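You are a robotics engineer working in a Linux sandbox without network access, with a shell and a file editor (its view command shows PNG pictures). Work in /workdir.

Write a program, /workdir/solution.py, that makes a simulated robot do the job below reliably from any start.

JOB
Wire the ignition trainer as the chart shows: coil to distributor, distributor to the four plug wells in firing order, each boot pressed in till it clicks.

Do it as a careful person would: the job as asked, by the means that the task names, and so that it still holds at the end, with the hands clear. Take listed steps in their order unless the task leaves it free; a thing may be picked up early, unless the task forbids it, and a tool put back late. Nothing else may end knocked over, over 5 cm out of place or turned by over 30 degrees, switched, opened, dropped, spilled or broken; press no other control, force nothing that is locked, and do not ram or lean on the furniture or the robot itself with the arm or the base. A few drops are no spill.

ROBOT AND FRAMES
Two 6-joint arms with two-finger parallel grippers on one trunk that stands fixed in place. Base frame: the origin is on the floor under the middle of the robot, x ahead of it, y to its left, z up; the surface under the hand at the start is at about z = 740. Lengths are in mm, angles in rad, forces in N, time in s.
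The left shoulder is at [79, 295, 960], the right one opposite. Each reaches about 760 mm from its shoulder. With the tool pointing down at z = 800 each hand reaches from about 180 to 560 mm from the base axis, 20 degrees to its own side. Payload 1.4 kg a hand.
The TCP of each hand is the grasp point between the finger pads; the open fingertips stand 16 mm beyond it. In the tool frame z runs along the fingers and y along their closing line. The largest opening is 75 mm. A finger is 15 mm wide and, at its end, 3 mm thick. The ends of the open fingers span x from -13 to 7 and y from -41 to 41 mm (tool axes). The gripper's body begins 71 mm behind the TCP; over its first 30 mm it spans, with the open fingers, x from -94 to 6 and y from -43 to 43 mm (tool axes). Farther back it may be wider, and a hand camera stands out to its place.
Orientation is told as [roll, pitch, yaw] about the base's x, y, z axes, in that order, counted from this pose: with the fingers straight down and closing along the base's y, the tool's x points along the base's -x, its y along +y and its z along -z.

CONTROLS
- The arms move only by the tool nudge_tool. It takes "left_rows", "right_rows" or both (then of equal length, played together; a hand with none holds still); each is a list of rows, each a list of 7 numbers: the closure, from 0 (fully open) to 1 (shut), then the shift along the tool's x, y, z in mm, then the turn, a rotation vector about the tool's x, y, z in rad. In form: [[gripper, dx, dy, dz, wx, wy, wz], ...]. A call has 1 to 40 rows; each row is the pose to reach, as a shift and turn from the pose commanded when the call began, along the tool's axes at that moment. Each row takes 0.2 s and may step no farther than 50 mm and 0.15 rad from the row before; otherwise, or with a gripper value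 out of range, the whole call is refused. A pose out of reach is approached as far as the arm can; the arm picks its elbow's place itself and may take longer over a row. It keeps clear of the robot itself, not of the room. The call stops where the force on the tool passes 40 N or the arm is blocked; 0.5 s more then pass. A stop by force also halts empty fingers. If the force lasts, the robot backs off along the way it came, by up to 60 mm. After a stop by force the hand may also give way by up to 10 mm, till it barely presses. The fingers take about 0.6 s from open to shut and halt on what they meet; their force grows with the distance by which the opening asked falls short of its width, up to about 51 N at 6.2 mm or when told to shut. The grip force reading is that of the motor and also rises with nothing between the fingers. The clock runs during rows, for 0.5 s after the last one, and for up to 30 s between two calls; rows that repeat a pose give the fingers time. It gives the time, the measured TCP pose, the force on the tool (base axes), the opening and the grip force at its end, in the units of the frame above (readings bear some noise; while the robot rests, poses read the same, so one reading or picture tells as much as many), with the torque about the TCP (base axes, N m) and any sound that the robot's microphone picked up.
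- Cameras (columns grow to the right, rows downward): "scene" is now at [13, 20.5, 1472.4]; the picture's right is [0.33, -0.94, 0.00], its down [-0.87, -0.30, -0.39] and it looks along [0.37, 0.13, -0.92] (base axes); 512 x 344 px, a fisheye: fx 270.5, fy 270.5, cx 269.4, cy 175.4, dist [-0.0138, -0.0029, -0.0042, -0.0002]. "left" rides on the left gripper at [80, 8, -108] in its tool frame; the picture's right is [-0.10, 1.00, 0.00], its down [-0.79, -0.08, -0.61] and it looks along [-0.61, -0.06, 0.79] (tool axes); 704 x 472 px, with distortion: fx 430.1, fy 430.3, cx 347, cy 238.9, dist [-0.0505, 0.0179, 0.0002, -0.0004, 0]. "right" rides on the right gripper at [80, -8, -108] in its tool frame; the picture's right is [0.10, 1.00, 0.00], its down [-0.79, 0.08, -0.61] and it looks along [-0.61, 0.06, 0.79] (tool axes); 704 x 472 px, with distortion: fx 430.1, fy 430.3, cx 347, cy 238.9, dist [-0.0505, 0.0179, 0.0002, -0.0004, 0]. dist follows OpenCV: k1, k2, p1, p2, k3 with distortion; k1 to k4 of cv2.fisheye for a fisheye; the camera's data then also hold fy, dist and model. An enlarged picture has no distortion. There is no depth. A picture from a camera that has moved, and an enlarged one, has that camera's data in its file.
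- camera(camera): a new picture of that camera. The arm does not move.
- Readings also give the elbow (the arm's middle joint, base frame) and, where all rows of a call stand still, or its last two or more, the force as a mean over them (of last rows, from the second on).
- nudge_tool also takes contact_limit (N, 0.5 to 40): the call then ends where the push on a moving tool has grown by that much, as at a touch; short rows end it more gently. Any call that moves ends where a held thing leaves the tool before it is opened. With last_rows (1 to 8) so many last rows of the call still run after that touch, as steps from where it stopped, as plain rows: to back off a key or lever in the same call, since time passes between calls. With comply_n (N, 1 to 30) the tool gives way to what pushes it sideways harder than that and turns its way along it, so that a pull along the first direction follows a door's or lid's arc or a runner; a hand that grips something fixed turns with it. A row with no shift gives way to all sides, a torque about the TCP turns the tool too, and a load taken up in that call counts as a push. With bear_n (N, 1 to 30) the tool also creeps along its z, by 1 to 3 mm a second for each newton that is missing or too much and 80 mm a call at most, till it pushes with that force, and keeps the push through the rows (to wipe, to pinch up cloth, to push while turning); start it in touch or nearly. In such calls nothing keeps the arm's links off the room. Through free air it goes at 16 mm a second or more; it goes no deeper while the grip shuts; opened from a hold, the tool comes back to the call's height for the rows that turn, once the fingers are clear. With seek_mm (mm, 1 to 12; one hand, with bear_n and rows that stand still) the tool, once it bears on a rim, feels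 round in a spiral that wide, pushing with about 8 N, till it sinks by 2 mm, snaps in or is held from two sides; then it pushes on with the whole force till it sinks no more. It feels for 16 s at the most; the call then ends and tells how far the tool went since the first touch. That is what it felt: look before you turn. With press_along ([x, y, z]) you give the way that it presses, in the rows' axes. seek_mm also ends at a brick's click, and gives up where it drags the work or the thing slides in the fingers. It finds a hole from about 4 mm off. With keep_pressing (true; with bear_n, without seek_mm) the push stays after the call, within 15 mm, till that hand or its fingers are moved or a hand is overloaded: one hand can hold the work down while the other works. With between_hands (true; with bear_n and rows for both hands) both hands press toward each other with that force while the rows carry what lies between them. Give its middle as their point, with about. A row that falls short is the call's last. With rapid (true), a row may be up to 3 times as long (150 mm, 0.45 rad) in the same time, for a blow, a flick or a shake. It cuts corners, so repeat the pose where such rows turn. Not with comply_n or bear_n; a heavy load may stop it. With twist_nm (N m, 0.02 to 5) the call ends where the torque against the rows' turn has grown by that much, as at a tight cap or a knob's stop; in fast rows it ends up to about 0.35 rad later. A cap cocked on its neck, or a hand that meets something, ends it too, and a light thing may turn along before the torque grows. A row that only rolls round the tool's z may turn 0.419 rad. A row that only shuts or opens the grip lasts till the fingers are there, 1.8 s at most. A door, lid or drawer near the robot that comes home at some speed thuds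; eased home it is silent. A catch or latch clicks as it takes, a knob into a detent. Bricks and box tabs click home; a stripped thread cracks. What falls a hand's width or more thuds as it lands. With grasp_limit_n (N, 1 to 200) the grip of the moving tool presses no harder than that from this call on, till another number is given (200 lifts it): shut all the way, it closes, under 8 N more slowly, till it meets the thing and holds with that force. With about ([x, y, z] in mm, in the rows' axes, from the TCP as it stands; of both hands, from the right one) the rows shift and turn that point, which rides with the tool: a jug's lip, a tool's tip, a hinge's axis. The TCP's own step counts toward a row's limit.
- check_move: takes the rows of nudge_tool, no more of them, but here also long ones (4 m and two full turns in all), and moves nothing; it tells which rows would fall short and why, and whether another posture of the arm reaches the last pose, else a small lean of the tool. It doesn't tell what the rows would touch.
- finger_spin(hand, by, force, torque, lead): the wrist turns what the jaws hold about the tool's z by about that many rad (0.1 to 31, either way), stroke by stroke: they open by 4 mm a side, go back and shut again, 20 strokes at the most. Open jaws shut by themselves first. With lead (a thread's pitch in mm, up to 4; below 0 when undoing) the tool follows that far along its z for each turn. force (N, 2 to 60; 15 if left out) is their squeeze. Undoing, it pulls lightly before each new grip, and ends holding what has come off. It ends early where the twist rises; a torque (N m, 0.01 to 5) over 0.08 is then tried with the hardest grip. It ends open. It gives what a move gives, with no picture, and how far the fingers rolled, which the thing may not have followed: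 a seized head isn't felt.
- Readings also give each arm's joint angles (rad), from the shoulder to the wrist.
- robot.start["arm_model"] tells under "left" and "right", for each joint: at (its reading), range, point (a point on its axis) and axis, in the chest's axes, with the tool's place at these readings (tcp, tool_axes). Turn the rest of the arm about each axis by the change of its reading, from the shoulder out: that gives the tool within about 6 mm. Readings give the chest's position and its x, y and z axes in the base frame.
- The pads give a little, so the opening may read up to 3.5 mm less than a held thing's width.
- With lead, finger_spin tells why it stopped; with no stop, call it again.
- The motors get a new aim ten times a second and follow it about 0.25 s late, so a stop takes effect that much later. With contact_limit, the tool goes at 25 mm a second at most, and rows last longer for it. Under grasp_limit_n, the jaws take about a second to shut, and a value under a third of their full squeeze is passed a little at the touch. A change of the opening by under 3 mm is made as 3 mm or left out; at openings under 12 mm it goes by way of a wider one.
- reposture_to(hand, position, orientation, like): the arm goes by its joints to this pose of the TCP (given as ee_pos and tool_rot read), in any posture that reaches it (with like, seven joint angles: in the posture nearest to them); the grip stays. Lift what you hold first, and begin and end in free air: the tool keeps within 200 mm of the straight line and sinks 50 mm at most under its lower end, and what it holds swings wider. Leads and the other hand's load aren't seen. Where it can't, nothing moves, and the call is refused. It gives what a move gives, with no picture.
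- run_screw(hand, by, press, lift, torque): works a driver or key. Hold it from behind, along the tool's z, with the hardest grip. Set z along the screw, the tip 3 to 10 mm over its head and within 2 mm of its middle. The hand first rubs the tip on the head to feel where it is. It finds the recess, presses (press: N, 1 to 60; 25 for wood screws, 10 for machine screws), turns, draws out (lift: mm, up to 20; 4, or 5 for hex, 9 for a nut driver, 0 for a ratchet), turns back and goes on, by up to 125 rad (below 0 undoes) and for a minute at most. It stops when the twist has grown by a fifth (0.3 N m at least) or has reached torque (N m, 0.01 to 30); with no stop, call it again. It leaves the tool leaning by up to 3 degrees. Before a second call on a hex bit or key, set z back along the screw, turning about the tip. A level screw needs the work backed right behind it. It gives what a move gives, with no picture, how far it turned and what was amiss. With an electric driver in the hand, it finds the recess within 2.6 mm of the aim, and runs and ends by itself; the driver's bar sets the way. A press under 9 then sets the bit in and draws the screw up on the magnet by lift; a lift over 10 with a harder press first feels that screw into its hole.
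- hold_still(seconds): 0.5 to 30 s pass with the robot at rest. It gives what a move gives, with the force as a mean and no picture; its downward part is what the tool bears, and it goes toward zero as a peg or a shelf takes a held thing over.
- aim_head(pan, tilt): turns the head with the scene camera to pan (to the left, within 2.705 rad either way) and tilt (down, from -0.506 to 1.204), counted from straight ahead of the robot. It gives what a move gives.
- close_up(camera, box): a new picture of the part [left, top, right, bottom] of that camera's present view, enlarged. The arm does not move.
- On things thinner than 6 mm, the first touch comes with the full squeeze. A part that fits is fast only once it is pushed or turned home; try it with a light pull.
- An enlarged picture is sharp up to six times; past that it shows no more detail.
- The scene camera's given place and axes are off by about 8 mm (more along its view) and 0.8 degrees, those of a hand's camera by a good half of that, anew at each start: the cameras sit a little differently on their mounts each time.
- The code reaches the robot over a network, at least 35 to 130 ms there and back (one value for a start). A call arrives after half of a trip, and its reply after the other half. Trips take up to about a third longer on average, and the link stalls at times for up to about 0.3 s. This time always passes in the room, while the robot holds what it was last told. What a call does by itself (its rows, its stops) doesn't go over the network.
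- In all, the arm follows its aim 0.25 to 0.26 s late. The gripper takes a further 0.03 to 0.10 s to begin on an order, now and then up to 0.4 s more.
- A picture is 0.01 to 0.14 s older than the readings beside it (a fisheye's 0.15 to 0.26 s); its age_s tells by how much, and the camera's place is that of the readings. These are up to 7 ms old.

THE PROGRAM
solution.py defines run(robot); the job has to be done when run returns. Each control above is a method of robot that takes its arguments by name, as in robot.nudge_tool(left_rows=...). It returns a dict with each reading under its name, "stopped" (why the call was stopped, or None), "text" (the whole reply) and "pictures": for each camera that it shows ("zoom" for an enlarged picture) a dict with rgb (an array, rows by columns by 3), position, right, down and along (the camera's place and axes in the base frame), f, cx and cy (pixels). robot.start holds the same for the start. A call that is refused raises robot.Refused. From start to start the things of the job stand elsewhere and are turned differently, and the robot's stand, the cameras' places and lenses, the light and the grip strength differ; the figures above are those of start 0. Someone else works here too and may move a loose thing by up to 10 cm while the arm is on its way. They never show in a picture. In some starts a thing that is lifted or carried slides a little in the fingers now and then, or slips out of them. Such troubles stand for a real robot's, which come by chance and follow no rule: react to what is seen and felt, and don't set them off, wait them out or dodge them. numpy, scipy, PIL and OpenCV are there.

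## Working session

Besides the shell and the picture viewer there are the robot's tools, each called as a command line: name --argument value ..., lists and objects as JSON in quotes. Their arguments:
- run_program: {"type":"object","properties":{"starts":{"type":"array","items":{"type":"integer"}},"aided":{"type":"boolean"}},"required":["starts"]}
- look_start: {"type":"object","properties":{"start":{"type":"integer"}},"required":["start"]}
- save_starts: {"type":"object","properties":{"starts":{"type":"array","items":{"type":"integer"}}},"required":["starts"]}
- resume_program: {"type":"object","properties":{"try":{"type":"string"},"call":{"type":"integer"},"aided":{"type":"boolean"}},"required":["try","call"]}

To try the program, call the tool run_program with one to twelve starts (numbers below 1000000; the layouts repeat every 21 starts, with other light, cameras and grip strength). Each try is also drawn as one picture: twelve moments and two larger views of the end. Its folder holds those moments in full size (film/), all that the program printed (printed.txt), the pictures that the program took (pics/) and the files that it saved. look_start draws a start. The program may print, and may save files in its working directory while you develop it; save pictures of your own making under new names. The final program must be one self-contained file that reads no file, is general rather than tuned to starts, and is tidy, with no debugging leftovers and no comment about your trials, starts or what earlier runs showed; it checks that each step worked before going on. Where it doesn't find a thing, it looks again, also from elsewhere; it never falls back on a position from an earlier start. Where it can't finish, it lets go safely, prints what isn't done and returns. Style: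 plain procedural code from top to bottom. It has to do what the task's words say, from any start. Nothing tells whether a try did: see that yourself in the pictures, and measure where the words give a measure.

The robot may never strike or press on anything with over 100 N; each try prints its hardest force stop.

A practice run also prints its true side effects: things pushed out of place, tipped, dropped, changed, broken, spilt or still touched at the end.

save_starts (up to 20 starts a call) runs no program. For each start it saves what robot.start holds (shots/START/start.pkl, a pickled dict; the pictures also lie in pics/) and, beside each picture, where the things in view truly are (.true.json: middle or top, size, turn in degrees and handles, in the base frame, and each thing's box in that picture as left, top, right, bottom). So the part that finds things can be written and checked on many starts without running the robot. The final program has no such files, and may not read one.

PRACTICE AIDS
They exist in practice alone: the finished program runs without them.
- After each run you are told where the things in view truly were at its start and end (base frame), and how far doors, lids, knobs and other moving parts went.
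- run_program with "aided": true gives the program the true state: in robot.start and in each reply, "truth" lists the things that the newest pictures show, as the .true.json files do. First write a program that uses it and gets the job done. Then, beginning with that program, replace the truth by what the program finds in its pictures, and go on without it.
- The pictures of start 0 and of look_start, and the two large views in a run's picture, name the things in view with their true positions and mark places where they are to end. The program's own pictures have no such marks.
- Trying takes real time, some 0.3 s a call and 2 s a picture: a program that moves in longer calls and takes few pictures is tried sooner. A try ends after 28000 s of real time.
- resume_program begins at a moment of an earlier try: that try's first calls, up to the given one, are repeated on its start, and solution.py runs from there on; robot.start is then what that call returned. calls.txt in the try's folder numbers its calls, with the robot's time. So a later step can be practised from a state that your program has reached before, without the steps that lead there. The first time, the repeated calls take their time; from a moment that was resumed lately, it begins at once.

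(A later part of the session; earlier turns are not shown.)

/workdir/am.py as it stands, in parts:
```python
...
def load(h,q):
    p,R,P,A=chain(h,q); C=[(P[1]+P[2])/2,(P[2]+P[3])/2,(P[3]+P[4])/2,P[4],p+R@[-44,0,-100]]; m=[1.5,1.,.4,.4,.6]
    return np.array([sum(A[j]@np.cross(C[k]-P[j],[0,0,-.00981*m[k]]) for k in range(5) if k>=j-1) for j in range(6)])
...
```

```bash
cd /workdir; cat dev.py; cat lib.py; cat edge.py
```

```text
from lib import *
class Bot:
    def __init__(s,robot):
        s.robot=robot; s.r=robot.start; s.g={h:1-s.r[h+'_gripper_width']/75 if s.r[h+'_finger_force']<5 else 1 for h in SIDE}; s.log=[]
        s.g={h:float(np.clip(v,0,1)) for h,v in s.g.items()}
    def call(s,name,**k):
        r=getattr(s.robot,name)(**k)
        if 'left_ee_pos' in r: s.r=r
        s.log.append((name,k,{a:b for a,b in r.items() if a!='pictures'}))
        return r
    def say(s,h,tag=''):
        r=s.r; ex=[l for l in r['text'].split('\n') if not l.startswith(('left','right','chest','head','time'))]
        print(tag,r['time'],h,r[h+'_ee_pos'],np.round(np.degrees(r[h+'_tool_rot']),1),'F',r[h+'_contact_force'],'w',r[h+'_gripper_width'],r[h+'_finger_force'],r['stopped'],ex)
    def move(s,h,p,R=None,g=None,step=40,astep=0.12,hold=0,**k):
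        p0,Ra=pose(s.r,h)
        if g is not None: s.g[h]=g
        rw=rows(p0,Ra,np.array(p,float),Ra if R is None else R,s.g[h],step,astep)
        rw+=[rw[-1]]*hold
        return s.call('nudge_tool',**{h+'_rows':rw},**k)
    def shift(s,h,d,**k):
        return s.move(h,pose(s.r,h)[0]+d,**k)
    def grip(s,h,g,**k):
        s.g[h]=g; return s.call('nudge_tool',**{h+'_rows':[[g,0,0,0,0,0,0]]*3},**k)
    def pic(s,cam): return s.call('camera',camera=cam)['pictures'][cam]
    def zoom(s,cam,uv,half):
        return s.call('close_up',camera=cam,box=[int(uv[0]-half),int(uv[1]-half),int(uv[0]+half),int(uv[1]+half)])['pictures']['zoom']
    def save(s): pickle.dump(s.log,open('log.pkl','wb'))
def boots(r):
    T=r['truth']; T=T['things'] if isinstance(T,dict) else T
    return [t for t in T if 'boot' in t['name']]
def nearest(r,p):
    return min(boots(r),key=lambda t:np.linalg.norm(np.array(t['centre'])-p))
BAND=np.array([7,10,9,11,10,6])/1000
class Bot2(Bot):
    def __init__(s,robot):
        super().__init__(robot); s.cmd={h:pose(s.r,h) for h in SIDE}
        s.lead={h:np.array([-BAND,BAND]) for h in SIDE}
    def q(s,h): return ik(h,*pose(s.r,h))[0]
    def play(s,h,poses,step=40,astep=0.12,**k):
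        p0,Ra=s.cmd[h]; path=[]; p,R=p0,Ra
        for p1,R1 in poses:
            w=logr(R.T@R1); n=int(max(1,np.ceil(np.linalg.norm(p1-p)/step),np.ceil(np.linalg.norm(w)/astep)))
            path+=[(p+(p1-p)*(i+1)/n,R@rotv(w*(i+1)/n)) for i in range(n)]; p,R=p1,R1
        for i in range(0,len(path),40):
            p0,Ra=s.cmd[h]
            r=s.call('nudge_tool',**{h+'_rows':[[float(s.g[h]),*map(float,Ra.T@(p-p0)),*map(float,logr(Ra.T@R))] for p,R in path[i:i+40]]},**k)
            s.cmd[h]=path[i:i+40][-1]
            if r['stopped']: s.say(h,'STOP'); s.cmd[h]=pose(r,h); break
        return r
    def go(s,h,p,R,g=None,**k):
        if g is not None: s.g[h]=g
        return s.play(h,[(np.array(p,float),R)],**k)
    def fine(s,h,p,R,n=3,tol=0.6,verbose=False):
        qd=ik(h,np.array(p,float),R)[0]; L=s.lead[h]
        for i in range(n):
            q=s.q(h); d=qd-q; e=pose(s.r,h)[0]-p
            if np.linalg.norm(e)<tol and np.abs(d).max()<0.006: break
            mid=L.mean(0); add=np.where(d>0.001,L[1],np.where(d<-0.001,L[0],mid))
            s.play(h,[chain(h,qd+add)[:2]]*3+[chain(h,qd+mid)[:2]])
            q2=s.q(h); got=qd+add-q2
            for j in range(6):
                if abs(d[j])>0.001:
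                    k=int(d[j]>0)
                    L[k,j]+=0.7*(got[j]-L[k,j])
            if verbose: print('  fine',i,np.round(pose(s.r,h)[0]-p,1),np.round((q2-qd)*1000).astype(int),np.round(L*1000).astype(int).tolist())
STIFF=np.array([80,80,80,10,10,10.])
def pushed(h,p,R,F,tip=np.zeros(3)):
    q=ik(h,p,R)[0]; J=jac(h,q); tau=(J[:3].T@F+J[3:].T@np.cross(tip,F))/1000
    return chain(h,q+tau/STIFF)[:2]
import numpy as np, cv2, pickle, json
from scipy.spatial.transform import Rotation as Rot
R0=np.diag([-1.,1,-1])
def unit(v):
    v=np.asarray(v,float); return v/np.linalg.norm(v,axis=-1,keepdims=True)
def rotv(w): return Rot.from_rotvec(w).as_matrix()
def logr(R): return Rot.from_matrix(R).as_rotvec()
def pose(r,h):
    return np.array(r[h+'_ee_pos'],float), Rot.from_euler('xyz',r[h+'_tool_rot']).as_matrix()@R0
def fk(m,q):
    R=np.eye(3); t=np.zeros(3); pts=[]
    for i in range(7):
        p=np.array(m['point'][i]); pts.append(R@p+t)
        if i==2: continue
        Q=rotv(unit(m['axis'][i])*(q[i]-m['at'][i]))
        t=t+R@(p-Q@p); R=R@Q
    return R@np.array(m['tcp'])+t+[0,0,960], R@np.array(m['tool_axes']).T, np.array(pts)+[0,0,960]
def rows(p0,Ra,p1,Rb,g,step=40,astep=0.12):
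    d=Ra.T@(p1-p0); w=logr(Ra.T@Rb)
    n=int(max(1,np.ceil(np.linalg.norm(d)/step),np.ceil(np.linalg.norm(w)/astep)))
    return [[float(g),*map(float,d*(i+1)/n),*map(float,w*(i+1)/n)] for i in range(n)]
def tool(az,tilt):
    """tool pointing toward azimuth az, tilted from vertical by tilt, camera underneath"""
    return rotv([0,0,az])@rotv([0,-tilt,0])@R0
def loadpic(path):
    d=json.load(open(path[:-4]+'.json')); d={k:(np.array(v) if isinstance(v,list) else v) for k,v in d.items()}
    d['rgb']=cv2.imread(path)[...,::-1].copy(); return d
def axes(c): return np.array([c['right'],c['down'],c['along']],float)
def project(c,P):
    q=(np.asarray(P,float)-c['position'])@axes(c).T
    x,y=q[...,0]/q[...,2],q[...,1]/q[...,2]
    m=c.get('model'); r2=x*x+y*y
    if m=='fisheye':
        k=c['dist']; r=np.sqrt(r2)+1e-12; t=np.arctan(r); s=t*(1+k[0]*t**2+k[1]*t**4+k[2]*t**6+k[3]*t**8)/r
        x,y=x*s,y*s
    elif m=='radial':
        k=c['dist']; s=1+k[0]*r2+k[1]*r2**2+k[4]*r2**3
        x,y=x*s+2*k[2]*x*y+k[3]*(r2+2*x*x),y*s+k[2]*(r2+2*y*y)+2*k[3]*x*y
    return np.stack([c['f']*x+c['cx'],c.get('fy',c['f'])*y+c['cy']],-1)
def ray(c,uv):
    uv=np.asarray(uv,float); sh=uv.shape[:-1]; p=uv.reshape(-1,1,2)
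    K=np.array([[c['f'],0,c['cx']],[0,c.get('fy',c['f']),c['cy']],[0,0,1]])
    m=c.get('model')
    if m=='fisheye': n=cv2.fisheye.undistortPoints(p,K,np.array(c['dist'],float))
    else: n=cv2.undistortPoints(p,K,np.array(c['dist'],float) if m else None)
    n=np.concatenate([n.reshape(-1,2),np.ones((len(p),1))],1)
    return unit(n@axes(c)).reshape(*sh,3)
def onplane(c,uv,z):
    d=ray(c,uv); return c['position']+d*((z-c['position'][2])/d[...,2:])
SIDE={'left':1,'right':-1}
LO=np.array([-2.583,-1.535,0.035,-1.535,0.035,-2.059]); HI=np.array([3.019,2.059,3.054,1.535,3.106,2.059])
def ik(h,p,R):
    """joint angles (6) and margin (rad) for stacked poses"""
    s=SIDE[h]; p=np.asarray(p,float); z=R[...,2]; x=R[...,0]
    W=p-166.3*z-44*x-[60,300*s,960]
    az=np.arctan2(W[...,1],W[...,0]); r=np.hypot(W[...,0],W[...,1])-20
    u=np.stack([np.cos(az),np.sin(az),0*az],-1); v=np.stack([-np.sin(az),np.cos(az),0*az],-1)
    zu,zv=(z*u).sum(-1),(z*v).sum(-1)
    e5=np.arctan2(z[...,2],zu); e5=np.where(e5>np.pi/2,e5-2*np.pi,e5)
    yaw=np.arcsin(np.clip(zv,-1,1))
    n=-np.sin(e5)[...,None]*u+np.cos(e5)[...,None]*[0,0,1]
    roll=np.arctan2((n*R[...,1]).sum(-1),-(n*x).sum(-1))
    a,b=r-74*np.cos(e5),W[...,2]-74*np.sin(e5)
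    d=np.hypot(a,b); L1,L2=264.,252.24
    c1=np.arccos(np.clip((L1*L1+d*d-L2*L2)/(2*L1*d),-1,1)); c2=np.arccos(np.clip((L2*L2+d*d-L1*L1)/(2*L2*d),-1,1))
    e1=np.arctan2(b,a)+c1; e2=np.arctan2(b,a)-c2-0.2402
    q=np.stack([-s*az,np.pi/2-e1,e1-e2,e2-e5,np.pi/2+s*yaw,-s*roll],-1)
    m=np.minimum(np.minimum(q-LO,HI-q).min(-1),(L1+L2-d)/200)
    return q,m
def frame(a,th,up=(0,0,1)):
    """tool axes holding a boot with axis a at angle th from tool z toward tool x, tool on the 'up' side"""
    a=unit(a); u=np.asarray(up,float); u=unit(u-(u*a).sum(-1,keepdims=True)*a)
    z=np.cos(th)*a-abs(np.sin(th))*u; x=np.sin(th)*a+np.sign(np.sin(th))*np.cos(th)*u
    return np.stack([x,np.cross(z,x),z],-1)
def chain(h,q):
    """tool pose, joint points and axes for six joint angles"""
    s=SIDE[h]; R=rotv([0,0,-s*q[0]]); p=np.array([60,300.*s,960]); P=[p];A=[-s*R[:,2]]
    p=p+R@[20,0,0]
    for ang,link in ((q[1],[0,0,264]),(q[2]-np.pi/2,[245,0,60]),(q[3],[74,0,0])):
        P.append(p);A.append(R[:,1]); R=R@rotv([0,ang,0]); p=p+R@link
    P.append(p);A.append(s*R[:,2]); R=R@rotv([0,0,s*(q[4]-np.pi/2)])
    P.append(p);A.append(-s*R[:,0]); R=R@rotv([-s*q[5],0,0])
    R=R@np.array([[0,0,1.],[0,1,0],[-1,0,0]])
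    return p+R@[44,0,166.3],R,np.array(P),np.array(A)
def jac(h,q):
    p,R,P,A=chain(h,q); return np.vstack([np.cross(A,p-P).T,A.T])
def joints(r,h): return np.delete(np.array(r[h+'_joint angles'],float),2)
from lib import *
UP=np.array([0,0,1.])
DARK,RED,BRASS,ANY=np.array([1,1,1])/3,np.array([-1,.5,.5]),np.array([-.5,-.5,1]),np.zeros(3)
def tones(c):
    if 'tones' not in c: c['tones']=np.log(cv2.GaussianBlur(c['rgb'].astype(np.float32),(0,0),0.8)+20)
    return c['tones']
def sample(im,uv):
    m=uv.astype(np.float32); sh=m.shape[:-1]; m=m.reshape(len(m),-1,2)
    return cv2.remap(im,m,None,cv2.INTER_LINEAR,borderMode=cv2.BORDER_REPLICATE).reshape(*sh,*im.shape[2:])
def pack(P,T,N,kind):
    return np.stack(np.broadcast_arrays(P,T,N,kind),1)
def circle(c,r,kind,n=16,a0=0,a1=2*np.pi,u=np.array([1.,0,0]),v=np.array([0,1.,0])):
    t=(a0+(a1-a0)*(np.arange(n)+.5)/n)[:,None]; N=np.cos(t)*u+np.sin(t)*v
    return pack(c+r*N,np.cos(t)*v-np.sin(t)*u,N,kind)
def flanks(eye,a,b,r,kind,n=5):
    ax=unit(b-a); v=eye-a; v=v-ax*(v@ax); s=r/np.linalg.norm(v); v=unit(v); u=np.cross(ax,v)
    C=a+(b-a)*np.linspace(0,1,n)[:,None]
    return np.concatenate([pack(C+r*N,ax,N,kind) for N in (s*v+np.sqrt(1-s*s)*u,s*v-np.sqrt(1-s*s)*u)])
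def segment(a,b,N,kind,n):
    a,b=np.array(a,float),np.array(b,float)
    return pack(a+(b-a)*((np.arange(n)+.5)/n)[:,None],unit(b-a),np.array(N,float),kind)
def drawn(c,E):
    uv=project(c,E[:,0]); t=project(c,E[:,0]+.2*E[:,1])-uv; o=project(c,E[:,0]+.2*E[:,2])-uv
    n=unit(np.stack([t[:,1],-t[:,0]],-1)+1e-9); n*=np.where((n*o).sum(-1)<0,-1,1)[:,None]
    H,W=c['rgb'].shape[:2]
    ok=(uv>3).all(1)&(uv<[W-4,H-4]).all(1)&((E[:,0]-c['position'])@c['along']>20)
    return uv,n,ok
def strength(c,uv,n,kind):
    im=tones(c); d=sample(im,uv+n)-sample(im,uv-n)
    return np.where(np.abs(kind).sum(-1)>0,(d*kind).sum(-1),np.linalg.norm(d,axis=-1)*.6)
def snap(c,E,reach):
    uv,n,ok=drawn(c,E); s=np.arange(-reach-.5,reach+.6,.5)
    g=strength(c,uv[:,None]+s[:,None]*n[:,None],n[:,None],E[:,None,3])
    peak=(g[:,1:-1]>=g[:,2:])&(g[:,1:-1]>g[:,:-2])
    i=np.argmax(peak*np.sqrt(np.maximum(g[:,1:-1],0))*np.exp(-.5*(s[1:-1]/reach)**2),1)+1; k=np.arange(len(i))
    a,b,d=g[k,i-1],g[k,i],g[k,i+1]
    off=s[i]+.25*np.clip((a-d)/np.minimum(a-2*b+d,-1e-6),-1,1)
    return uv+off[:,None]*n,n,ok*peak[k,i-1]*np.clip((b-.04)/.12,0,1)
def slide(c,E,reach,step=1.5):
    uv,n,ok=drawn(c,E); s=np.arange(-reach,reach+.1,step); D=np.stack(np.meshgrid(s,s),-1).reshape(-1,2)
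    g=strength(c,uv[ok,None]+D,n[ok,None]*1.5,E[ok,None,3]); sc=np.clip(g,-.25,.25).mean(0)/.25
    return D[sc.argmax()],sc.max()
def moved(c,e):
    tones(c); c=dict(c);Q=rotv(e[3:]);c['position']=c['position']+e[:3]
    for k in('right','down','along'):c[k]=Q@c[k]
    return c
def overlay(c,E,scale=1,extra=None):
    im=cv2.resize(c['rgb'][...,::-1],None,fx=scale,fy=scale,interpolation=cv2.INTER_CUBIC).copy(); uv,n,ok=drawn(c,E)
    for p in uv[ok]: cv2.circle(im,tuple(np.round(((p+.5)*scale-.5)*16).astype(int)),14,(0,255,0),-1,cv2.LINE_AA,4)
    return im
BOOT={'short':(13,4,43),'long':(20,5.5,64)}
def boot_edges(kind,tip,a,eye,held=False):
    """outline of a boot whose tip is at tip and which points along a"""
    nose,r,length=BOOT[kind]; tone=BRASS if kind=='short' else DARK
    v=eye-tip; v=unit(v-a*(v@a)); u=np.cross(a,v)
    front=1 if (eye-tip)@a<0 else -1
    E=[flanks(eye,tip-3.5*a,tip-(nose-1.5)*a,r,tone,6),circle(tip,r-1.6,tone,3,.25*np.pi,.75*np.pi,u,front*v)]
    E[-1][:,2]=a
    sh=tip-nose*a; front=1 if (eye-sh)@a<0 else -1
    rim=np.concatenate([circle(sh,9 if not held else 7.5,DARK,2,t0,t0+.6,u,front*v) for t0 in(.1,np.pi-.7)]); rim[:,2]=a
    E.append(rim)
    if not held:
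        E.append(flanks(eye,tip-(nose+1)*a,tip-(length-3)*a,8.9,DARK,8))
        back=tip-length*a; front=1 if (eye-back)@a>0 else -1
        rim=np.concatenate([circle(back,7.5,DARK,1,t0,t0+.5,u,front*v) for t0 in(.1,np.pi-.6)]); rim[:,2]=-a
        E+=[rim,flanks(eye,back-2*a,back-5*a,4.5,DARK,2)]
    return np.concatenate(E)
```

run_program --starts '[0,1,2,3,4,5,6]'

```text
start 0: the program ran to its end; ended at 34 s after 33 calls; force stops 0; side effects: none; picture: runs/011_start0/film.png
truly, at the start (base frame, mm): blue coil lead middle [303.0, 210.0, 745.0]; short boot middle [275.0, 355.0, 749.0], turned 11.0 degrees; short boot middle [331.0, 65.0, 749.0], turned -170.0 degrees; shortest red lead middle [343.0, -200.0, 745.0]; short boot middle [338.0, -33.0, 749.0], turned 3.0 degrees; long boot middle [350.0, -378.0, 749.0], turned -178.0 degrees; short red lead middle [272.0, 0.0, 747.0]; short boot middle [202.0, 198.0, 749.0], turned 13.0 degrees; long boot middle [298.0, -220.0, 749.0], turned -180.0 degrees; long red lead middle [251.0, -10.0, 744.0]; short boot middle [246.0, 262.0, 749.0], turned 2.0 degrees; long boot middle [255.0, -293.0, 749.0], turned -179.0 degrees; longest red lead middle [216.0, 82.0, 744.0]; short boot middle [220.0, 404.0, 749.0], turned 144.0 degrees; long boot middle [212.0, -251.0, 749.0], turned -1.0 degrees; wiring chart middle [676.0, 24.0, 873.0], turned -102.0 degrees
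truly, at the end (base frame, mm): blue coil lead middle [303.0, 210.0, 745.0]; short boot middle [275.0, 355.0, 749.0], turned 11.0 degrees; short boot middle [331.0, 65.0, 749.0], turned -170.0 degrees; shortest red lead middle [343.0, -200.0, 745.0]; short boot middle [338.0, -33.0, 749.0], turned 3.0 degrees; long boot middle [350.0, -378.0, 749.0], turned -178.0 degrees; short red lead middle [272.0, 0.0, 747.0]; short boot middle [202.0, 198.0, 749.0], turned 13.0 degrees; long boot middle [298.0, -220.0, 749.0], turned -180.0 degrees; long red lead middle [251.0, -10.0, 744.0]; long boot middle [255.0, -293.0, 749.0], turned -179.0 degrees; longest red lead middle [216.0, 82.0, 744.0]; short boot middle [220.0, 404.0, 749.0], turned 144.0 degrees; long boot middle [212.0, -251.0, 749.0], turned -1.0 degrees; thermostat carton middle [275.0, 685.0, 754.0], turned -84.0 degrees; oil seal carton middle [375.0, 682.0, 749.0], turned -95.0 degrees
truly, parts that move: brown kit box left front ear turns from 90 (shut) to 0 (open) degrees: -0 at the start, -0 to -0 on the way, -0 at the end

start 1: the program ran to its end; ended at 42 s after 33 calls; force stops 0; side effects: none; picture: runs/011_start1/film.png
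truly, at the start (base frame, mm): blue coil lead middle [386.0, 318.0, 745.0]; short boot middle [382.0, 466.0, 749.0], turned 2.0 degrees; short boot middle [389.0, 171.0, 749.0], turned -179.0 degrees; shortest red lead middle [375.0, -79.0, 745.0]; short boot middle [368.0, 89.0, 749.0], turned 4.0 degrees; long boot middle [384.0, -257.0, 749.0], turned -177.0 degrees; short red lead middle [342.0, 118.0, 745.0]; short boot middle [346.0, 330.0, 749.0], turned 5.0 degrees; long boot middle [337.0, -105.0, 749.0], turned 152.0 degrees; long red lead middle [308.0, 80.0, 744.0]; short boot middle [308.0, 353.0, 749.0], turned 2.0 degrees; long boot middle [308.0, -203.0, 749.0], turned 180.0 degrees; longest red lead middle [261.0, 176.0, 744.0]; short boot middle [273.0, 498.0, 749.0], turned 98.0 degrees; long boot middle [248.0, -157.0, 749.0], turned -2.0 degrees
truly, at the end (base frame, mm): blue coil lead middle [386.0, 318.0, 745.0]; short boot middle [382.0, 466.0, 749.0], turned 2.0 degrees; short boot middle [389.0, 171.0, 749.0], turned -179.0 degrees; shortest red lead middle [375.0, -79.0, 745.0]; short boot middle [368.0, 89.0, 749.0], turned 4.0 degrees; long boot middle [384.0, -257.0, 749.0], turned -177.0 degrees; short red lead middle [342.0, 118.0, 745.0]; short boot middle [346.0, 330.0, 749.0], turned 5.0 degrees; long boot middle [337.0, -105.0, 749.0], turned 152.0 degrees; long red lead middle [308.0, 80.0, 744.0]; short boot middle [308.0, 353.0, 749.0], turned 2.0 degrees; long boot middle [308.0, -203.0, 749.0], turned 180.0 degrees; longest red lead middle [261.0, 176.0, 744.0]; short boot middle [273.0, 498.0, 749.0], turned 98.0 degrees; long boot middle [248.0, -157.0, 749.0], turned -2.0 degrees; thermostat carton middle [325.0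, 735.0, 754.0], turned -84.0 degrees

start 2: the program ran to its end; ended at 43 s after 33 calls; force stops 0; side effects: none; picture: runs/011_start2/film.png
truly, at the start (base frame, mm): blue coil lead middle [322.0, 165.0, 745.0]; short boot middle [302.0, 311.0, 749.0], turned -172.0 degrees; short boot middle [341.0, 19.0, 749.0], turned 8.0 degrees; shortest red lead middle [348.0, -313.0, 745.0]; short boot middle [328.0, -147.0, 749.0], turned 8.0 degrees; long boot middle [370.0, -490.0, 749.0], turned -173.0 degrees; short red lead middle [267.0, -119.0, 748.0]; short boot middle [208.0, 84.0, 750.0], turned -72.0 degrees; long boot middle [297.0, -340.0, 749.0], turned -180.0 degrees; long red lead middle [264.0, -98.0, 744.0]; short boot middle [302.0, 171.0, 749.0], turned -14.0 degrees; long boot middle [276.0, -379.0, 749.0], turned -173.0 degrees; longest red lead middle [237.0, -156.0, 744.0]; short boot middle [224.0, 166.0, 749.0], turned 19.0 degrees; long boot middle [254.0, -489.0, 749.0], turned 5.0 degrees; wiring chart middle [683.0, -44.0, 873.0], turned -90.0 degrees
truly, at the end (base frame, mm): blue coil lead middle [322.0, 165.0, 745.0]; short boot middle [302.0, 311.0, 749.0], turned -172.0 degrees; short boot middle [341.0, 19.0, 749.0], turned 8.0 degrees; shortest red lead middle [348.0, -313.0, 745.0]; short boot middle [328.0, -147.0, 749.0], turned 8.0 degrees; long boot middle [370.0, -490.0, 749.0], turned -173.0 degrees; short red lead middle [267.0, -119.0, 748.0]; short boot middle [208.0, 84.0, 750.0], turned -72.0 degrees; long boot middle [297.0, -340.0, 749.0], turned -180.0 degrees; long red lead middle [264.0, -98.0, 744.0]; short boot middle [302.0, 171.0, 749.0], turned -14.0 degrees; long boot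 middle [276.0, -379.0, 749.0], turned -173.0 degrees; longest red lead middle [237.0, -156.0, 744.0]; short boot middle [224.0, 166.0, 749.0], turned 19.0 degrees; long boot middle [254.0, -489.0, 749.0], turned 5.0 degrees; thermostat carton middle [275.0, 585.0, 754.0], turned -84.0 degrees

start 3: the program ran to its end; ended at 45 s after 33 calls; force stops 0; side effects: none; picture: runs/011_start3/film.png
truly, at the start (base frame, mm): blue coil lead middle [365.0, 195.0, 745.0]; short boot middle [351.0, 342.0, 749.0], turned 6.0 degrees; short boot middle [378.0, 48.0, 749.0], turned -175.0 degrees; shortest red lead middle [403.0, -184.0, 745.0]; short boot middle [392.0, -17.0, 749.0], turned 5.0 degrees; long boot middle [416.0, -362.0, 749.0], turned -176.0 degrees; short red lead middle [344.0, 27.0, 745.0]; short boot middle [338.0, 239.0, 749.0], turned 9.0 degrees; long boot middle [350.0, -196.0, 749.0], turned 6.0 degrees; long red lead middle [310.0, 29.0, 744.0]; short boot middle [312.0, 301.0, 749.0], turned 1.0 degrees; long boot middle [307.0, -254.0, 749.0], turned 179.0 degrees; longest red lead middle [263.0, 129.0, 744.0]; short boot middle [278.0, 451.0, 749.0], turned 97.0 degrees; long boot middle [247.0, -204.0, 749.0], turned -3.0 degrees
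truly, at the end (base frame, mm): blue coil lead middle [365.0, 195.0, 745.0]; short boot middle [351.0, 342.0, 749.0], turned 6.0 degrees; short boot middle [378.0, 48.0, 749.0], turned -175.0 degrees; shortest red lead middle [403.0, -184.0, 745.0]; short boot middle [392.0, -17.0, 749.0], turned 5.0 degrees; long boot middle [416.0, -362.0, 749.0], turned -176.0 degrees; short red lead middle [344.0, 27.0, 745.0]; short boot middle [338.0, 239.0, 749.0], turned 9.0 degrees; long boot middle [350.0, -196.0, 749.0], turned 6.0 degrees; long red lead middle [310.0, 29.0, 744.0]; short boot middle [312.0, 301.0, 749.0], turned 1.0 degrees; long boot middle [307.0, -254.0, 749.0], turned 179.0 degrees; longest red lead middle [263.0, 129.0, 744.0]; short boot middle [278.0, 451.0, 749.0], turned 97.0 degrees; long boot middle [247.0, -204.0, 749.0], turned -3.0 degrees; thermostat carton middle [325.0, 685.0, 754.0], turned -84.0 degrees

start 4: the program ran to its end; ended at 36 s after 33 calls; force stops 0; side effects: none; picture: runs/011_start4/film.png
truly, at the start (base frame, mm): blue coil lead middle [388.0, 171.0, 745.0]; short boot middle [390.0, 319.0, 749.0], turned 0.0 degrees; short boot middle [385.0, 24.0, 749.0], turned 178.0 degrees; shortest red lead middle [371.0, -234.0, 745.0]; short boot middle [387.0, -67.0, 749.0], turned -5.0 degrees; long boot middle [343.0, -410.0, 749.0], turned 169.0 degrees; short red lead middle [330.0, -63.0, 748.0]; short boot middle [362.0, 146.0, 749.0], turned 177.0 degrees; long boot middle [274.0, -279.0, 749.0], turned -26.0 degrees; long red lead middle [326.0, -14.0, 744.0]; short boot middle [339.0, 259.0, 749.0], turned 1.0 degrees; long boot middle [313.0, -296.0, 749.0], turned 177.0 degrees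; longest red lead middle [281.0, 61.0, 744.0]; short boot middle [308.0, 383.0, 749.0], turned 132.0 degrees; long boot middle [252.0, -271.0, 749.0], turned 22.0 degrees
truly, at the end (base frame, mm): short boot middle [390.0, 319.0, 749.0], turned 0.0 degrees; shortest red lead middle [371.0, -234.0, 745.0]; short boot middle [387.0, -67.0, 749.0], turned -5.0 degrees; long boot middle [343.0, -410.0, 749.0], turned 169.0 degrees; short red lead middle [330.0, -63.0, 748.0]; long boot middle [274.0, -279.0, 749.0], turned -26.0 degrees; long red lead middle [326.0, -14.0, 744.0]; long boot middle [313.0, -296.0, 749.0], turned 177.0 degrees; longest red lead middle [281.0, 61.0, 744.0]; short boot middle [308.0, 383.0, 749.0], turned 132.0 degrees; long boot middle [252.0, -271.0, 749.0], turned 22.0 degrees

start 5: the program ran to its end; ended at 32 s after 33 calls; force stops 0; side effects: none; picture: runs/011_start5/film.png
truly, at the start (base frame, mm): blue coil lead middle [345.0, 169.0, 745.0]; short boot middle [311.0, 312.0, 749.0], turned 13.0 degrees; short boot middle [381.0, 26.0, 749.0], turned -166.0 degrees; shortest red lead middle [384.0, -209.0, 745.0]; short boot middle [394.0, -42.0, 749.0], turned 1.0 degrees; long boot middle [375.0, -387.0, 749.0], turned -2.0 degrees; short red lead middle [361.0, -73.0, 748.0]; short boot middle [380.0, 138.0, 749.0], turned 174.0 degrees; long boot middle [367.0, -295.0, 749.0], turned 3.0 degrees; long red lead middle [313.0, -45.0, 744.0]; short boot middle [318.0, 228.0, 749.0], turned 0.0 degrees; long boot middle [313.0, -328.0, 749.0], turned 180.0 degrees; longest red lead middle [283.0, 81.0, 744.0]; short boot middle [303.0, 403.0, 749.0], turned 170.0 degrees; long boot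 middle [262.0, -251.0, 749.0], turned -3.0 degrees
truly, at the end (base frame, mm): blue coil lead middle [345.0, 169.0, 745.0]; short boot middle [311.0, 312.0, 749.0], turned 13.0 degrees; short boot middle [381.0, 26.0, 749.0], turned -166.0 degrees; shortest red lead middle [384.0, -209.0, 745.0]; short boot middle [394.0, -42.0, 749.0], turned 1.0 degrees; long boot middle [375.0, -387.0, 749.0], turned -2.0 degrees; short red lead middle [361.0, -73.0, 748.0]; short boot middle [380.0, 138.0, 749.0], turned 174.0 degrees; long boot middle [367.0, -295.0, 749.0], turned 3.0 degrees; long red lead middle [313.0, -45.0, 744.0]; short boot middle [318.0, 228.0, 749.0], turned 0.0 degrees; long boot middle [313.0, -328.0, 749.0], turned 180.0 degrees; longest red lead middle [283.0, 81.0, 744.0]; short boot middle [303.0, 403.0, 749.0], turned 170.0 degrees; long boot middle [262.0, -251.0, 749.0], turned -3.0 degrees

start 6: the program ran to its end; ended at 42 s after 33 calls; force stops 0; side effects: none; picture: runs/011_start6/film.png
truly, at the start (base frame, mm): blue coil lead middle [354.0, 230.0, 745.0]; short boot middle [324.0, 374.0, 749.0], turned 8.0 degrees; short boot middle [400.0, 90.0, 749.0], turned -156.0 degrees; shortest red lead middle [337.0, -164.0, 751.0]; short boot middle [377.0, -1.0, 749.0], turned 169.0 degrees; long boot middle [298.0, -338.0, 749.0], turned -14.0 degrees; short red lead middle [442.0, 38.0, 782.0]; short boot middle [400.0, 244.0, 749.0], turned -171.0 degrees; long boot middle [491.0, -177.0, 805.0], turned 9.0 degrees; long red lead middle [349.0, -67.0, 748.0]; short boot middle [318.0, 205.0, 749.0], turned -171.0 degrees; long boot middle [381.0, -348.0, 749.0], turned 4.0 degrees; longest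 red lead middle [276.0, 58.0, 744.0]; short boot middle [261.0, 380.0, 749.0], turned 5.0 degrees; long boot middle [291.0, -275.0, 749.0], turned -178.0 degrees
truly, at the end (base frame, mm): blue coil lead middle [354.0, 230.0, 745.0]; short boot middle [324.0, 374.0, 749.0], turned 8.0 degrees; short boot middle [400.0, 90.0, 749.0], turned -156.0 degrees; shortest red lead middle [337.0, -164.0, 751.0]; short boot middle [377.0, -1.0, 749.0], turned 169.0 degrees; long boot middle [298.0, -338.0, 749.0], turned -14.0 degrees; short red lead middle [442.0, 39.0, 782.0]; short boot middle [400.0, 244.0, 749.0], turned -171.0 degrees; long boot middle [491.0, -177.0, 805.0], turned 9.0 degrees; long red lead middle [349.0, -67.0, 748.0]; short boot middle [318.0, 205.0, 749.0], turned -171.0 degrees; long boot middle [381.0, -348.0, 749.0], turned 4.0 degrees; longest red lead middle [276.0, 58.0, 744.0]; short boot middle [261.0, 380.0, 749.0], turned 5.0 degrees; long boot middle [291.0, -275.0, 749.0], turned -178.0 degrees; thermostat carton middle [325.0, 685.0, 754.0], turned -84.0 degrees
```

run_program --starts '[7,8,11,13,16,19]'

```text
start 7: the program ran to its end; ended at 41 s after 33 calls; force stops 0; side effects: none; picture: runs/012_start7/film.png
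truly, at the start (base frame, mm): blue coil lead middle [377.0, 31.0, 745.0]; short boot middle [376.0, 179.0, 749.0], turned 1.0 degrees; short boot middle [378.0, -116.0, 749.0], turned 180.0 degrees; shortest red lead middle [407.0, -361.0, 745.0]; short boot middle [389.0, -194.0, 749.0], turned 10.0 degrees; long boot middle [425.0, -538.0, 749.0], turned -174.0 degrees; short red lead middle [356.0, -83.0, 747.0]; short boot middle [347.0, 128.0, 749.0], turned -3.0 degrees; long boot middle [414.0, -296.0, 754.0], turned -26.0 degrees; long red lead middle [301.0, -122.0, 747.0]; short boot middle [310.0, 149.0, 749.0], turned 176.0 degrees; long boot middle [332.0, -401.0, 749.0], turned 12.0 degrees; longest red lead middle [292.0, -161.0, 746.0]; short boot middle [274.0, 160.0, 749.0], turned -179.0 degrees; long boot middle [342.0, -489.0, 749.0], turned 14.0 degrees
truly, at the end (base frame, mm): blue coil lead middle [377.0, 31.0, 745.0]; short boot middle [376.0, 179.0, 749.0], turned 1.0 degrees; short boot middle [378.0, -116.0, 749.0], turned 180.0 degrees; shortest red lead middle [407.0, -361.0, 745.0]; short boot middle [389.0, -194.0, 749.0], turned 10.0 degrees; long boot middle [425.0, -538.0, 749.0], turned -174.0 degrees; short red lead middle [356.0, -83.0, 747.0]; short boot middle [347.0, 128.0, 749.0], turned -3.0 degrees; long boot middle [414.0, -296.0, 754.0], turned -26.0 degrees; long red lead middle [301.0, -122.0, 747.0]; short boot middle [310.0, 149.0, 749.0], turned 176.0 degrees; long boot middle [332.0, -401.0, 749.0], turned 12.0 degrees; longest red lead middle [292.0, -161.0, 746.0]; short boot middle [274.0, 160.0, 749.0], turned -179.0 degrees; long boot middle [342.0, -489.0, 749.0], turned 14.0 degrees; thermostat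 carton middle [325.0, 535.0, 754.0], turned -84.0 degrees
truly, parts that move: brown kit box left front ear turns from 90 (shut) to 0 (open) degrees: -0 at the start, -0 to -0 on the way, -0 at the end

start 8: the program ran to its end; ended at 43 s after 33 calls; force stops 0; side effects: none; picture: runs/012_start8/film.png
truly, at the start (base frame, mm): blue coil lead middle [427.0, 233.0, 745.0]; short boot middle [415.0, 380.0, 749.0], turned 5.0 degrees; short boot middle [439.0, 86.0, 749.0], turned -176.0 degrees; shortest red lead middle [397.0, -238.0, 745.0]; short boot middle [442.0, -76.0, 749.0], turned -15.0 degrees; long boot middle [358.0, -411.0, 749.0], turned 169.0 degrees; short red lead middle [430.0, -98.0, 751.0]; short boot middle [393.0, 111.0, 749.0], turned -170.0 degrees; long boot middle [475.0, -316.0, 759.0], turned 20.0 degrees; long red lead middle [358.0, -20.0, 744.0]; short boot middle [358.0, 253.0, 749.0], turned 2.0 degrees; long boot middle [358.0, -303.0, 749.0], turned 180.0 degrees; longest red lead middle [311.0, 57.0, 744.0]; short boot middle [313.0, 379.0, 749.0], turned 100.0 degrees; long boot middle [310.0, -277.0, 749.0], turned -1.0 degrees
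truly, at the end (base frame, mm): blue coil lead middle [427.0, 233.0, 745.0]; short boot middle [415.0, 380.0, 749.0], turned 5.0 degrees; short boot middle [439.0, 86.0, 749.0], turned -176.0 degrees; shortest red lead middle [397.0, -238.0, 745.0]; short boot middle [442.0, -76.0, 749.0], turned -15.0 degrees; long boot middle [358.0, -411.0, 749.0], turned 169.0 degrees; short red lead middle [430.0, -98.0, 751.0]; short boot middle [393.0, 111.0, 749.0], turned -170.0 degrees; long boot middle [475.0, -316.0, 759.0], turned 20.0 degrees; long red lead middle [358.0, -20.0, 744.0]; short boot middle [358.0, 253.0, 749.0], turned 2.0 degrees; long boot middle [358.0, -303.0, 749.0], turned 180.0 degrees; longest red lead middle [311.0, 57.0, 744.0]; short boot middle [313.0, 379.0, 749.0], turned 100.0 degrees; long boot middle [310.0, -277.0, 749.0], turned -1.0 degrees; thermostat carton middle [375.0, 635.0, 754.0], turned -84.0 degrees

start 11: the program ran to its end; ended at 44 s after 33 calls; force stops 0; side effects: none; picture: runs/012_start11/film.png
truly, at the start (base frame, mm): blue coil lead middle [374.0, 151.0, 745.0]; short boot middle [376.0, 299.0, 749.0], turned 0.0 degrees; short boot middle [372.0, 4.0, 749.0], turned 179.0 degrees; shortest red lead middle [362.0, -229.0, 745.0]; short boot middle [369.0, -62.0, 749.0], turned -1.0 degrees; long boot middle [356.0, -407.0, 749.0], turned 178.0 degrees; short red lead middle [340.0, -79.0, 745.0]; short boot middle [334.0, 133.0, 749.0], turned 9.0 degrees; long boot middle [345.0, -302.0, 749.0], turned 7.0 degrees; long red lead middle [311.0, 26.0, 744.0]; short boot middle [323.0, 298.0, 749.0], turned -1.0 degrees; long boot middle [299.0, -257.0, 749.0], turned 177.0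 degrees; longest red lead middle [244.0, -29.0, 744.0]; short boot middle [244.0, 293.0, 749.0], turned 100.0 degrees; long boot middle [245.0, -362.0, 749.0], turned 0.0 degrees
truly, at the end (base frame, mm): blue coil lead middle [374.0, 151.0, 745.0]; short boot middle [376.0, 299.0, 749.0], turned 0.0 degrees; short boot middle [372.0, 4.0, 749.0], turned 179.0 degrees; shortest red lead middle [362.0, -229.0, 745.0]; short boot middle [369.0, -62.0, 749.0], turned 0.0 degrees; long boot middle [356.0, -407.0, 749.0], turned 178.0 degrees; short red lead middle [340.0, -79.0, 745.0]; short boot middle [334.0, 133.0, 749.0], turned 9.0 degrees; long boot middle [345.0, -302.0, 749.0], turned 7.0 degrees; long red lead middle [311.0, 26.0, 744.0]; short boot middle [323.0, 298.0, 749.0], turned -1.0 degrees; long boot middle [299.0, -257.0, 749.0], turned 177.0 degrees; longest red lead middle [244.0, -29.0, 744.0]; short boot middle [244.0, 293.0, 749.0], turned 100.0 degrees; long boot middle [245.0, -362.0, 749.0], turned 0.0 degrees; thermostat carton middle [325.0, 585.0, 754.0], turned -84.0 degrees
truly, parts that move: brown kit box left front ear turns from 90 (shut) to 0 (open) degrees: -0 at the start, -0 to -0 on the way, -0 at the end

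start 13: the program ran to its end; ended at 43 s after 33 calls; force stops 0; side effects: none; picture: runs/012_start13/film.png
truly, at the start (base frame, mm): blue coil lead middle [401.0, 202.0, 745.0]; short boot middle [412.0, 350.0, 749.0], turned -4.0 degrees; short boot middle [389.0, 55.0, 749.0], turned 175.0 degrees; shortest red lead middle [368.0, -246.0, 745.0]; short boot middle [380.0, -79.0, 749.0], turned -2.0 degrees; long boot middle [355.0, -423.0, 749.0], turned -5.0 degrees; short red lead middle [348.0, -79.0, 745.0]; short boot middle [353.0, 133.0, 749.0], turned 171.0 degrees; long boot middle [324.0, -301.0, 749.0], turned -8.0 degrees; long red lead middle [316.0, -10.0, 744.0]; short boot middle [336.0, 261.0, 749.0], turned -2.0 degrees; long boot middle [295.0, -293.0, 749.0], turned 176.0 degrees; longest red lead middle [266.0, -46.0, 744.0]; short boot middle [250.0, 276.0, 749.0], turned 83.0 degrees; long boot middle [283.0, -379.0, 749.0], turned 3.0 degrees; wiring chart middle [701.0, -130.0, 873.0], turned -94.0 degrees
truly, at the end (base frame, mm): blue coil lead middle [401.0, 202.0, 745.0]; short boot middle [412.0, 350.0, 749.0], turned -4.0 degrees; short boot middle [389.0, 55.0, 749.0], turned 175.0 degrees; shortest red lead middle [368.0, -246.0, 745.0]; short boot middle [380.0, -79.0, 749.0], turned -2.0 degrees; long boot middle [355.0, -423.0, 749.0], turned -5.0 degrees; short red lead middle [348.0, -79.0, 745.0]; short boot middle [353.0, 133.0, 749.0], turned 171.0 degrees; long boot middle [324.0, -301.0, 749.0], turned -8.0 degrees; long red lead middle [316.0, -10.0, 744.0]; short boot middle [336.0, 261.0, 749.0], turned -2.0 degrees; long boot middle [295.0, -293.0, 749.0], turned 176.0 degrees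; longest red lead middle [266.0, -46.0, 744.0]; short boot middle [250.0, 276.0, 749.0], turned 83.0 degrees; long boot middle [283.0, -379.0, 749.0], turned 3.0 degrees; thermostat carton middle [325.0, 585.0, 754.0], turned -84.0 degrees
truly, parts that move: brown kit box left front ear turns from 90 (shut) to 0 (open) degrees: -0 at the start, -0 to -0 on the way, -0 at the end

start 16: the program ran to its end; ended at 41 s after 33 calls; force stops 0; side effects: none; picture: runs/012_start16/film.png
truly, at the start (base frame, mm): blue coil lead middle [322.0, 243.0, 745.0]; short boot middle [312.0, 391.0, 749.0], turned 4.0 degrees; short boot middle [332.0, 96.0, 749.0], turned -176.0 degrees; shortest red lead middle [323.0, -194.0, 745.0]; short boot middle [330.0, -27.0, 749.0], turned -1.0 degrees; long boot middle [318.0, -372.0, 749.0], turned 178.0 degrees; short red lead middle [306.0, -2.0, 745.0]; short boot middle [308.0, 210.0, 749.0], turned 7.0 degrees; long boot middle [304.0, -226.0, 749.0], turned 4.0 degrees; long red lead middle [250.0, -95.0, 744.0]; short boot middle [246.0, 177.0, 749.0], turned 3.0 degrees; long boot middle [254.0, -378.0, 749.0], turned -179.0 degrees; longest red lead middle [204.0, -35.0, 744.0]; short boot middle [199.0, 288.0, 749.0], turned 101.0 degrees; long boot middle [208.0, -368.0, 749.0], turned 1.0 degrees
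truly, at the end (base frame, mm): blue coil lead middle [322.0, 243.0, 745.0]; short boot middle [312.0, 391.0, 749.0], turned 4.0 degrees; short boot middle [332.0, 96.0, 749.0], turned -176.0 degrees; shortest red lead middle [323.0, -194.0, 745.0]; short boot middle [330.0, -27.0, 749.0], turned -1.0 degrees; long boot middle [318.0, -372.0, 749.0], turned 178.0 degrees; short red lead middle [306.0, -2.0, 745.0]; short boot middle [308.0, 210.0, 749.0], turned 7.0 degrees; long boot middle [304.0, -226.0, 749.0], turned 4.0 degrees; long red lead middle [250.0, -95.0, 744.0]; short boot middle [246.0, 177.0, 749.0], turned 3.0 degrees; long boot middle [254.0, -378.0, 749.0], turned -179.0 degrees; longest red lead middle [204.0, -35.0, 744.0]; short boot middle [199.0, 288.0, 749.0], turned 101.0 degrees; long boot middle [208.0, -368.0, 749.0], turned 1.0 degrees; thermostat carton middle [275.0, 635.0, 754.0], turned -84.0 degrees
truly, parts that move: brown kit box left front ear turns from 90 (shut) to 0 (open) degrees: -0 at the start, -0 to -0 on the way, -0 at the end

start 19: the program ran to its end; ended at 42 s after 33 calls; force stops 0; side effects: none; picture: runs/012_start19/film.png
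truly, at the start (base frame, mm): blue coil lead middle [406.0, 299.0, 745.0]; short boot middle [435.0, 444.0, 749.0], turned -11.0 degrees; short boot middle [376.0, 155.0, 749.0], turned 168.0 degrees; shortest red lead middle [369.0, -198.0, 746.0]; short boot middle [383.0, -31.0, 749.0], turned 174.0 degrees; long boot middle [365.0, -376.0, 749.0], turned -2.0 degrees; short red lead middle [363.0, 28.0, 751.0]; short boot middle [349.0, 239.0, 749.0], turned 179.0 degrees; long boot middle [423.0, -184.0, 755.0], turned 13.0 degrees; long red lead middle [306.0, 2.0, 744.0]; short boot middle [290.0, 273.0, 749.0], turned 13.0 degrees; long boot middle [263.0, -274.0, 749.0], turned -19.0 degrees; longest red lead middle [262.0, 88.0, 744.0]; short boot middle [274.0, 410.0, 749.0], turned 60.0 degrees; long boot middle [249.0, -245.0, 749.0], turned 177.0 degrees
truly, at the end (base frame, mm): blue coil lead middle [406.0, 299.0, 745.0]; short boot middle [435.0, 444.0, 749.0], turned -11.0 degrees; short boot middle [376.0, 155.0, 749.0], turned 168.0 degrees; shortest red lead middle [366.0, -198.0, 745.0]; short boot middle [377.0, -30.0, 749.0], turned 16.0 degrees; long boot middle [360.0, -375.0, 749.0], turned 178.0 degrees; short red lead middle [350.0, 27.0, 748.0]; short boot middle [313.0, 236.0, 751.0], turned -117.0 degrees; long boot middle [395.0, -191.0, 749.0], turned 13.0 degrees; long red lead middle [306.0, 2.0, 744.0]; short boot middle [290.0, 273.0, 749.0], turned 13.0 degrees; long boot middle [263.0, -274.0, 749.0], turned -19.0 degrees; longest red lead middle [262.0, 88.0, 744.0]; short boot middle [274.0, 410.0, 749.0], turned 60.0 degrees; long boot middle [249.0, -245.0, 749.0], turned 177.0 degrees; thermostat carton middle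 [325.0, 685.0, 754.0], turned -84.0 degrees
```

```bash
cd /workdir; cat > s1.py <<'E'
import pickle,glob,numpy as np,cv2
ims=[]
for f in sorted(glob.glob('runs/01[12]_start*/survey.pkl'),key=lambda f:int(f.split('start')[1].split('/')[0])):
    d=pickle.load(open(f,'rb')); im=d['scene']['rgb'][...,::-1].copy(); cv2.putText(im,f.split('start')[1].split('/')[0],(5,20),0,0.7,(0,255,255),2); ims.append(im)
    print(f,open(f.replace('survey.pkl','log.txt')).read().strip().replace('\n',' | ')[:200])
ims=ims[:12]
cv2.imwrite('v/m.png',np.vstack([np.hstack(ims[i:i+3]) for i in range(0,12,3)]))
E
python s1.py
```

```text
runs/011_start0/survey.pkl 1.0165584 -2.7755575615628914e-16 [435. 180.   0.]
runs/011_start1/survey.pkl 1.2553768 -2.7755575615628914e-16 [480. 240.   0.]
runs/011_start2/survey.pkl 1.1576848 -2.7755575615628914e-16 [450.  60.   0.]
runs/011_start3/survey.pkl 1.1888945 -2.7755575615628914e-16 [505. 175.   0.]
runs/011_start4/survey.pkl 1.1563718 -0.03000000000000025 [500.  65.   0.]
runs/011_start5/survey.pkl 1.094239 -2.7755575615628914e-16 [485. 150.   0.]
runs/011_start6/survey.pkl 1.1854355 -0.03000000000000025 [525. 155.   0.]
runs/012_start7/survey.pkl 0.8333723 -2.7755575615628914e-16 [505.  25.   0.]
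runs/012_start8/survey.pkl 1.1937008 -2.7755575615628914e-16 [545. 110.   0.]
runs/012_start11/survey.pkl 1.1872728 -2.7755575615628914e-16 [505.  75.   0.]
runs/012_start13/survey.pkl 1.0769796 -2.7755575615628914e-16 [485.  80.   0.]
runs/012_start16/survey.pkl 1.114883 -2.7755575615628914e-16 [440. 120.   0.]
runs/012_start19/survey.pkl 1.1196837 -0.03000000000000025 [495. 190.   0.]
```

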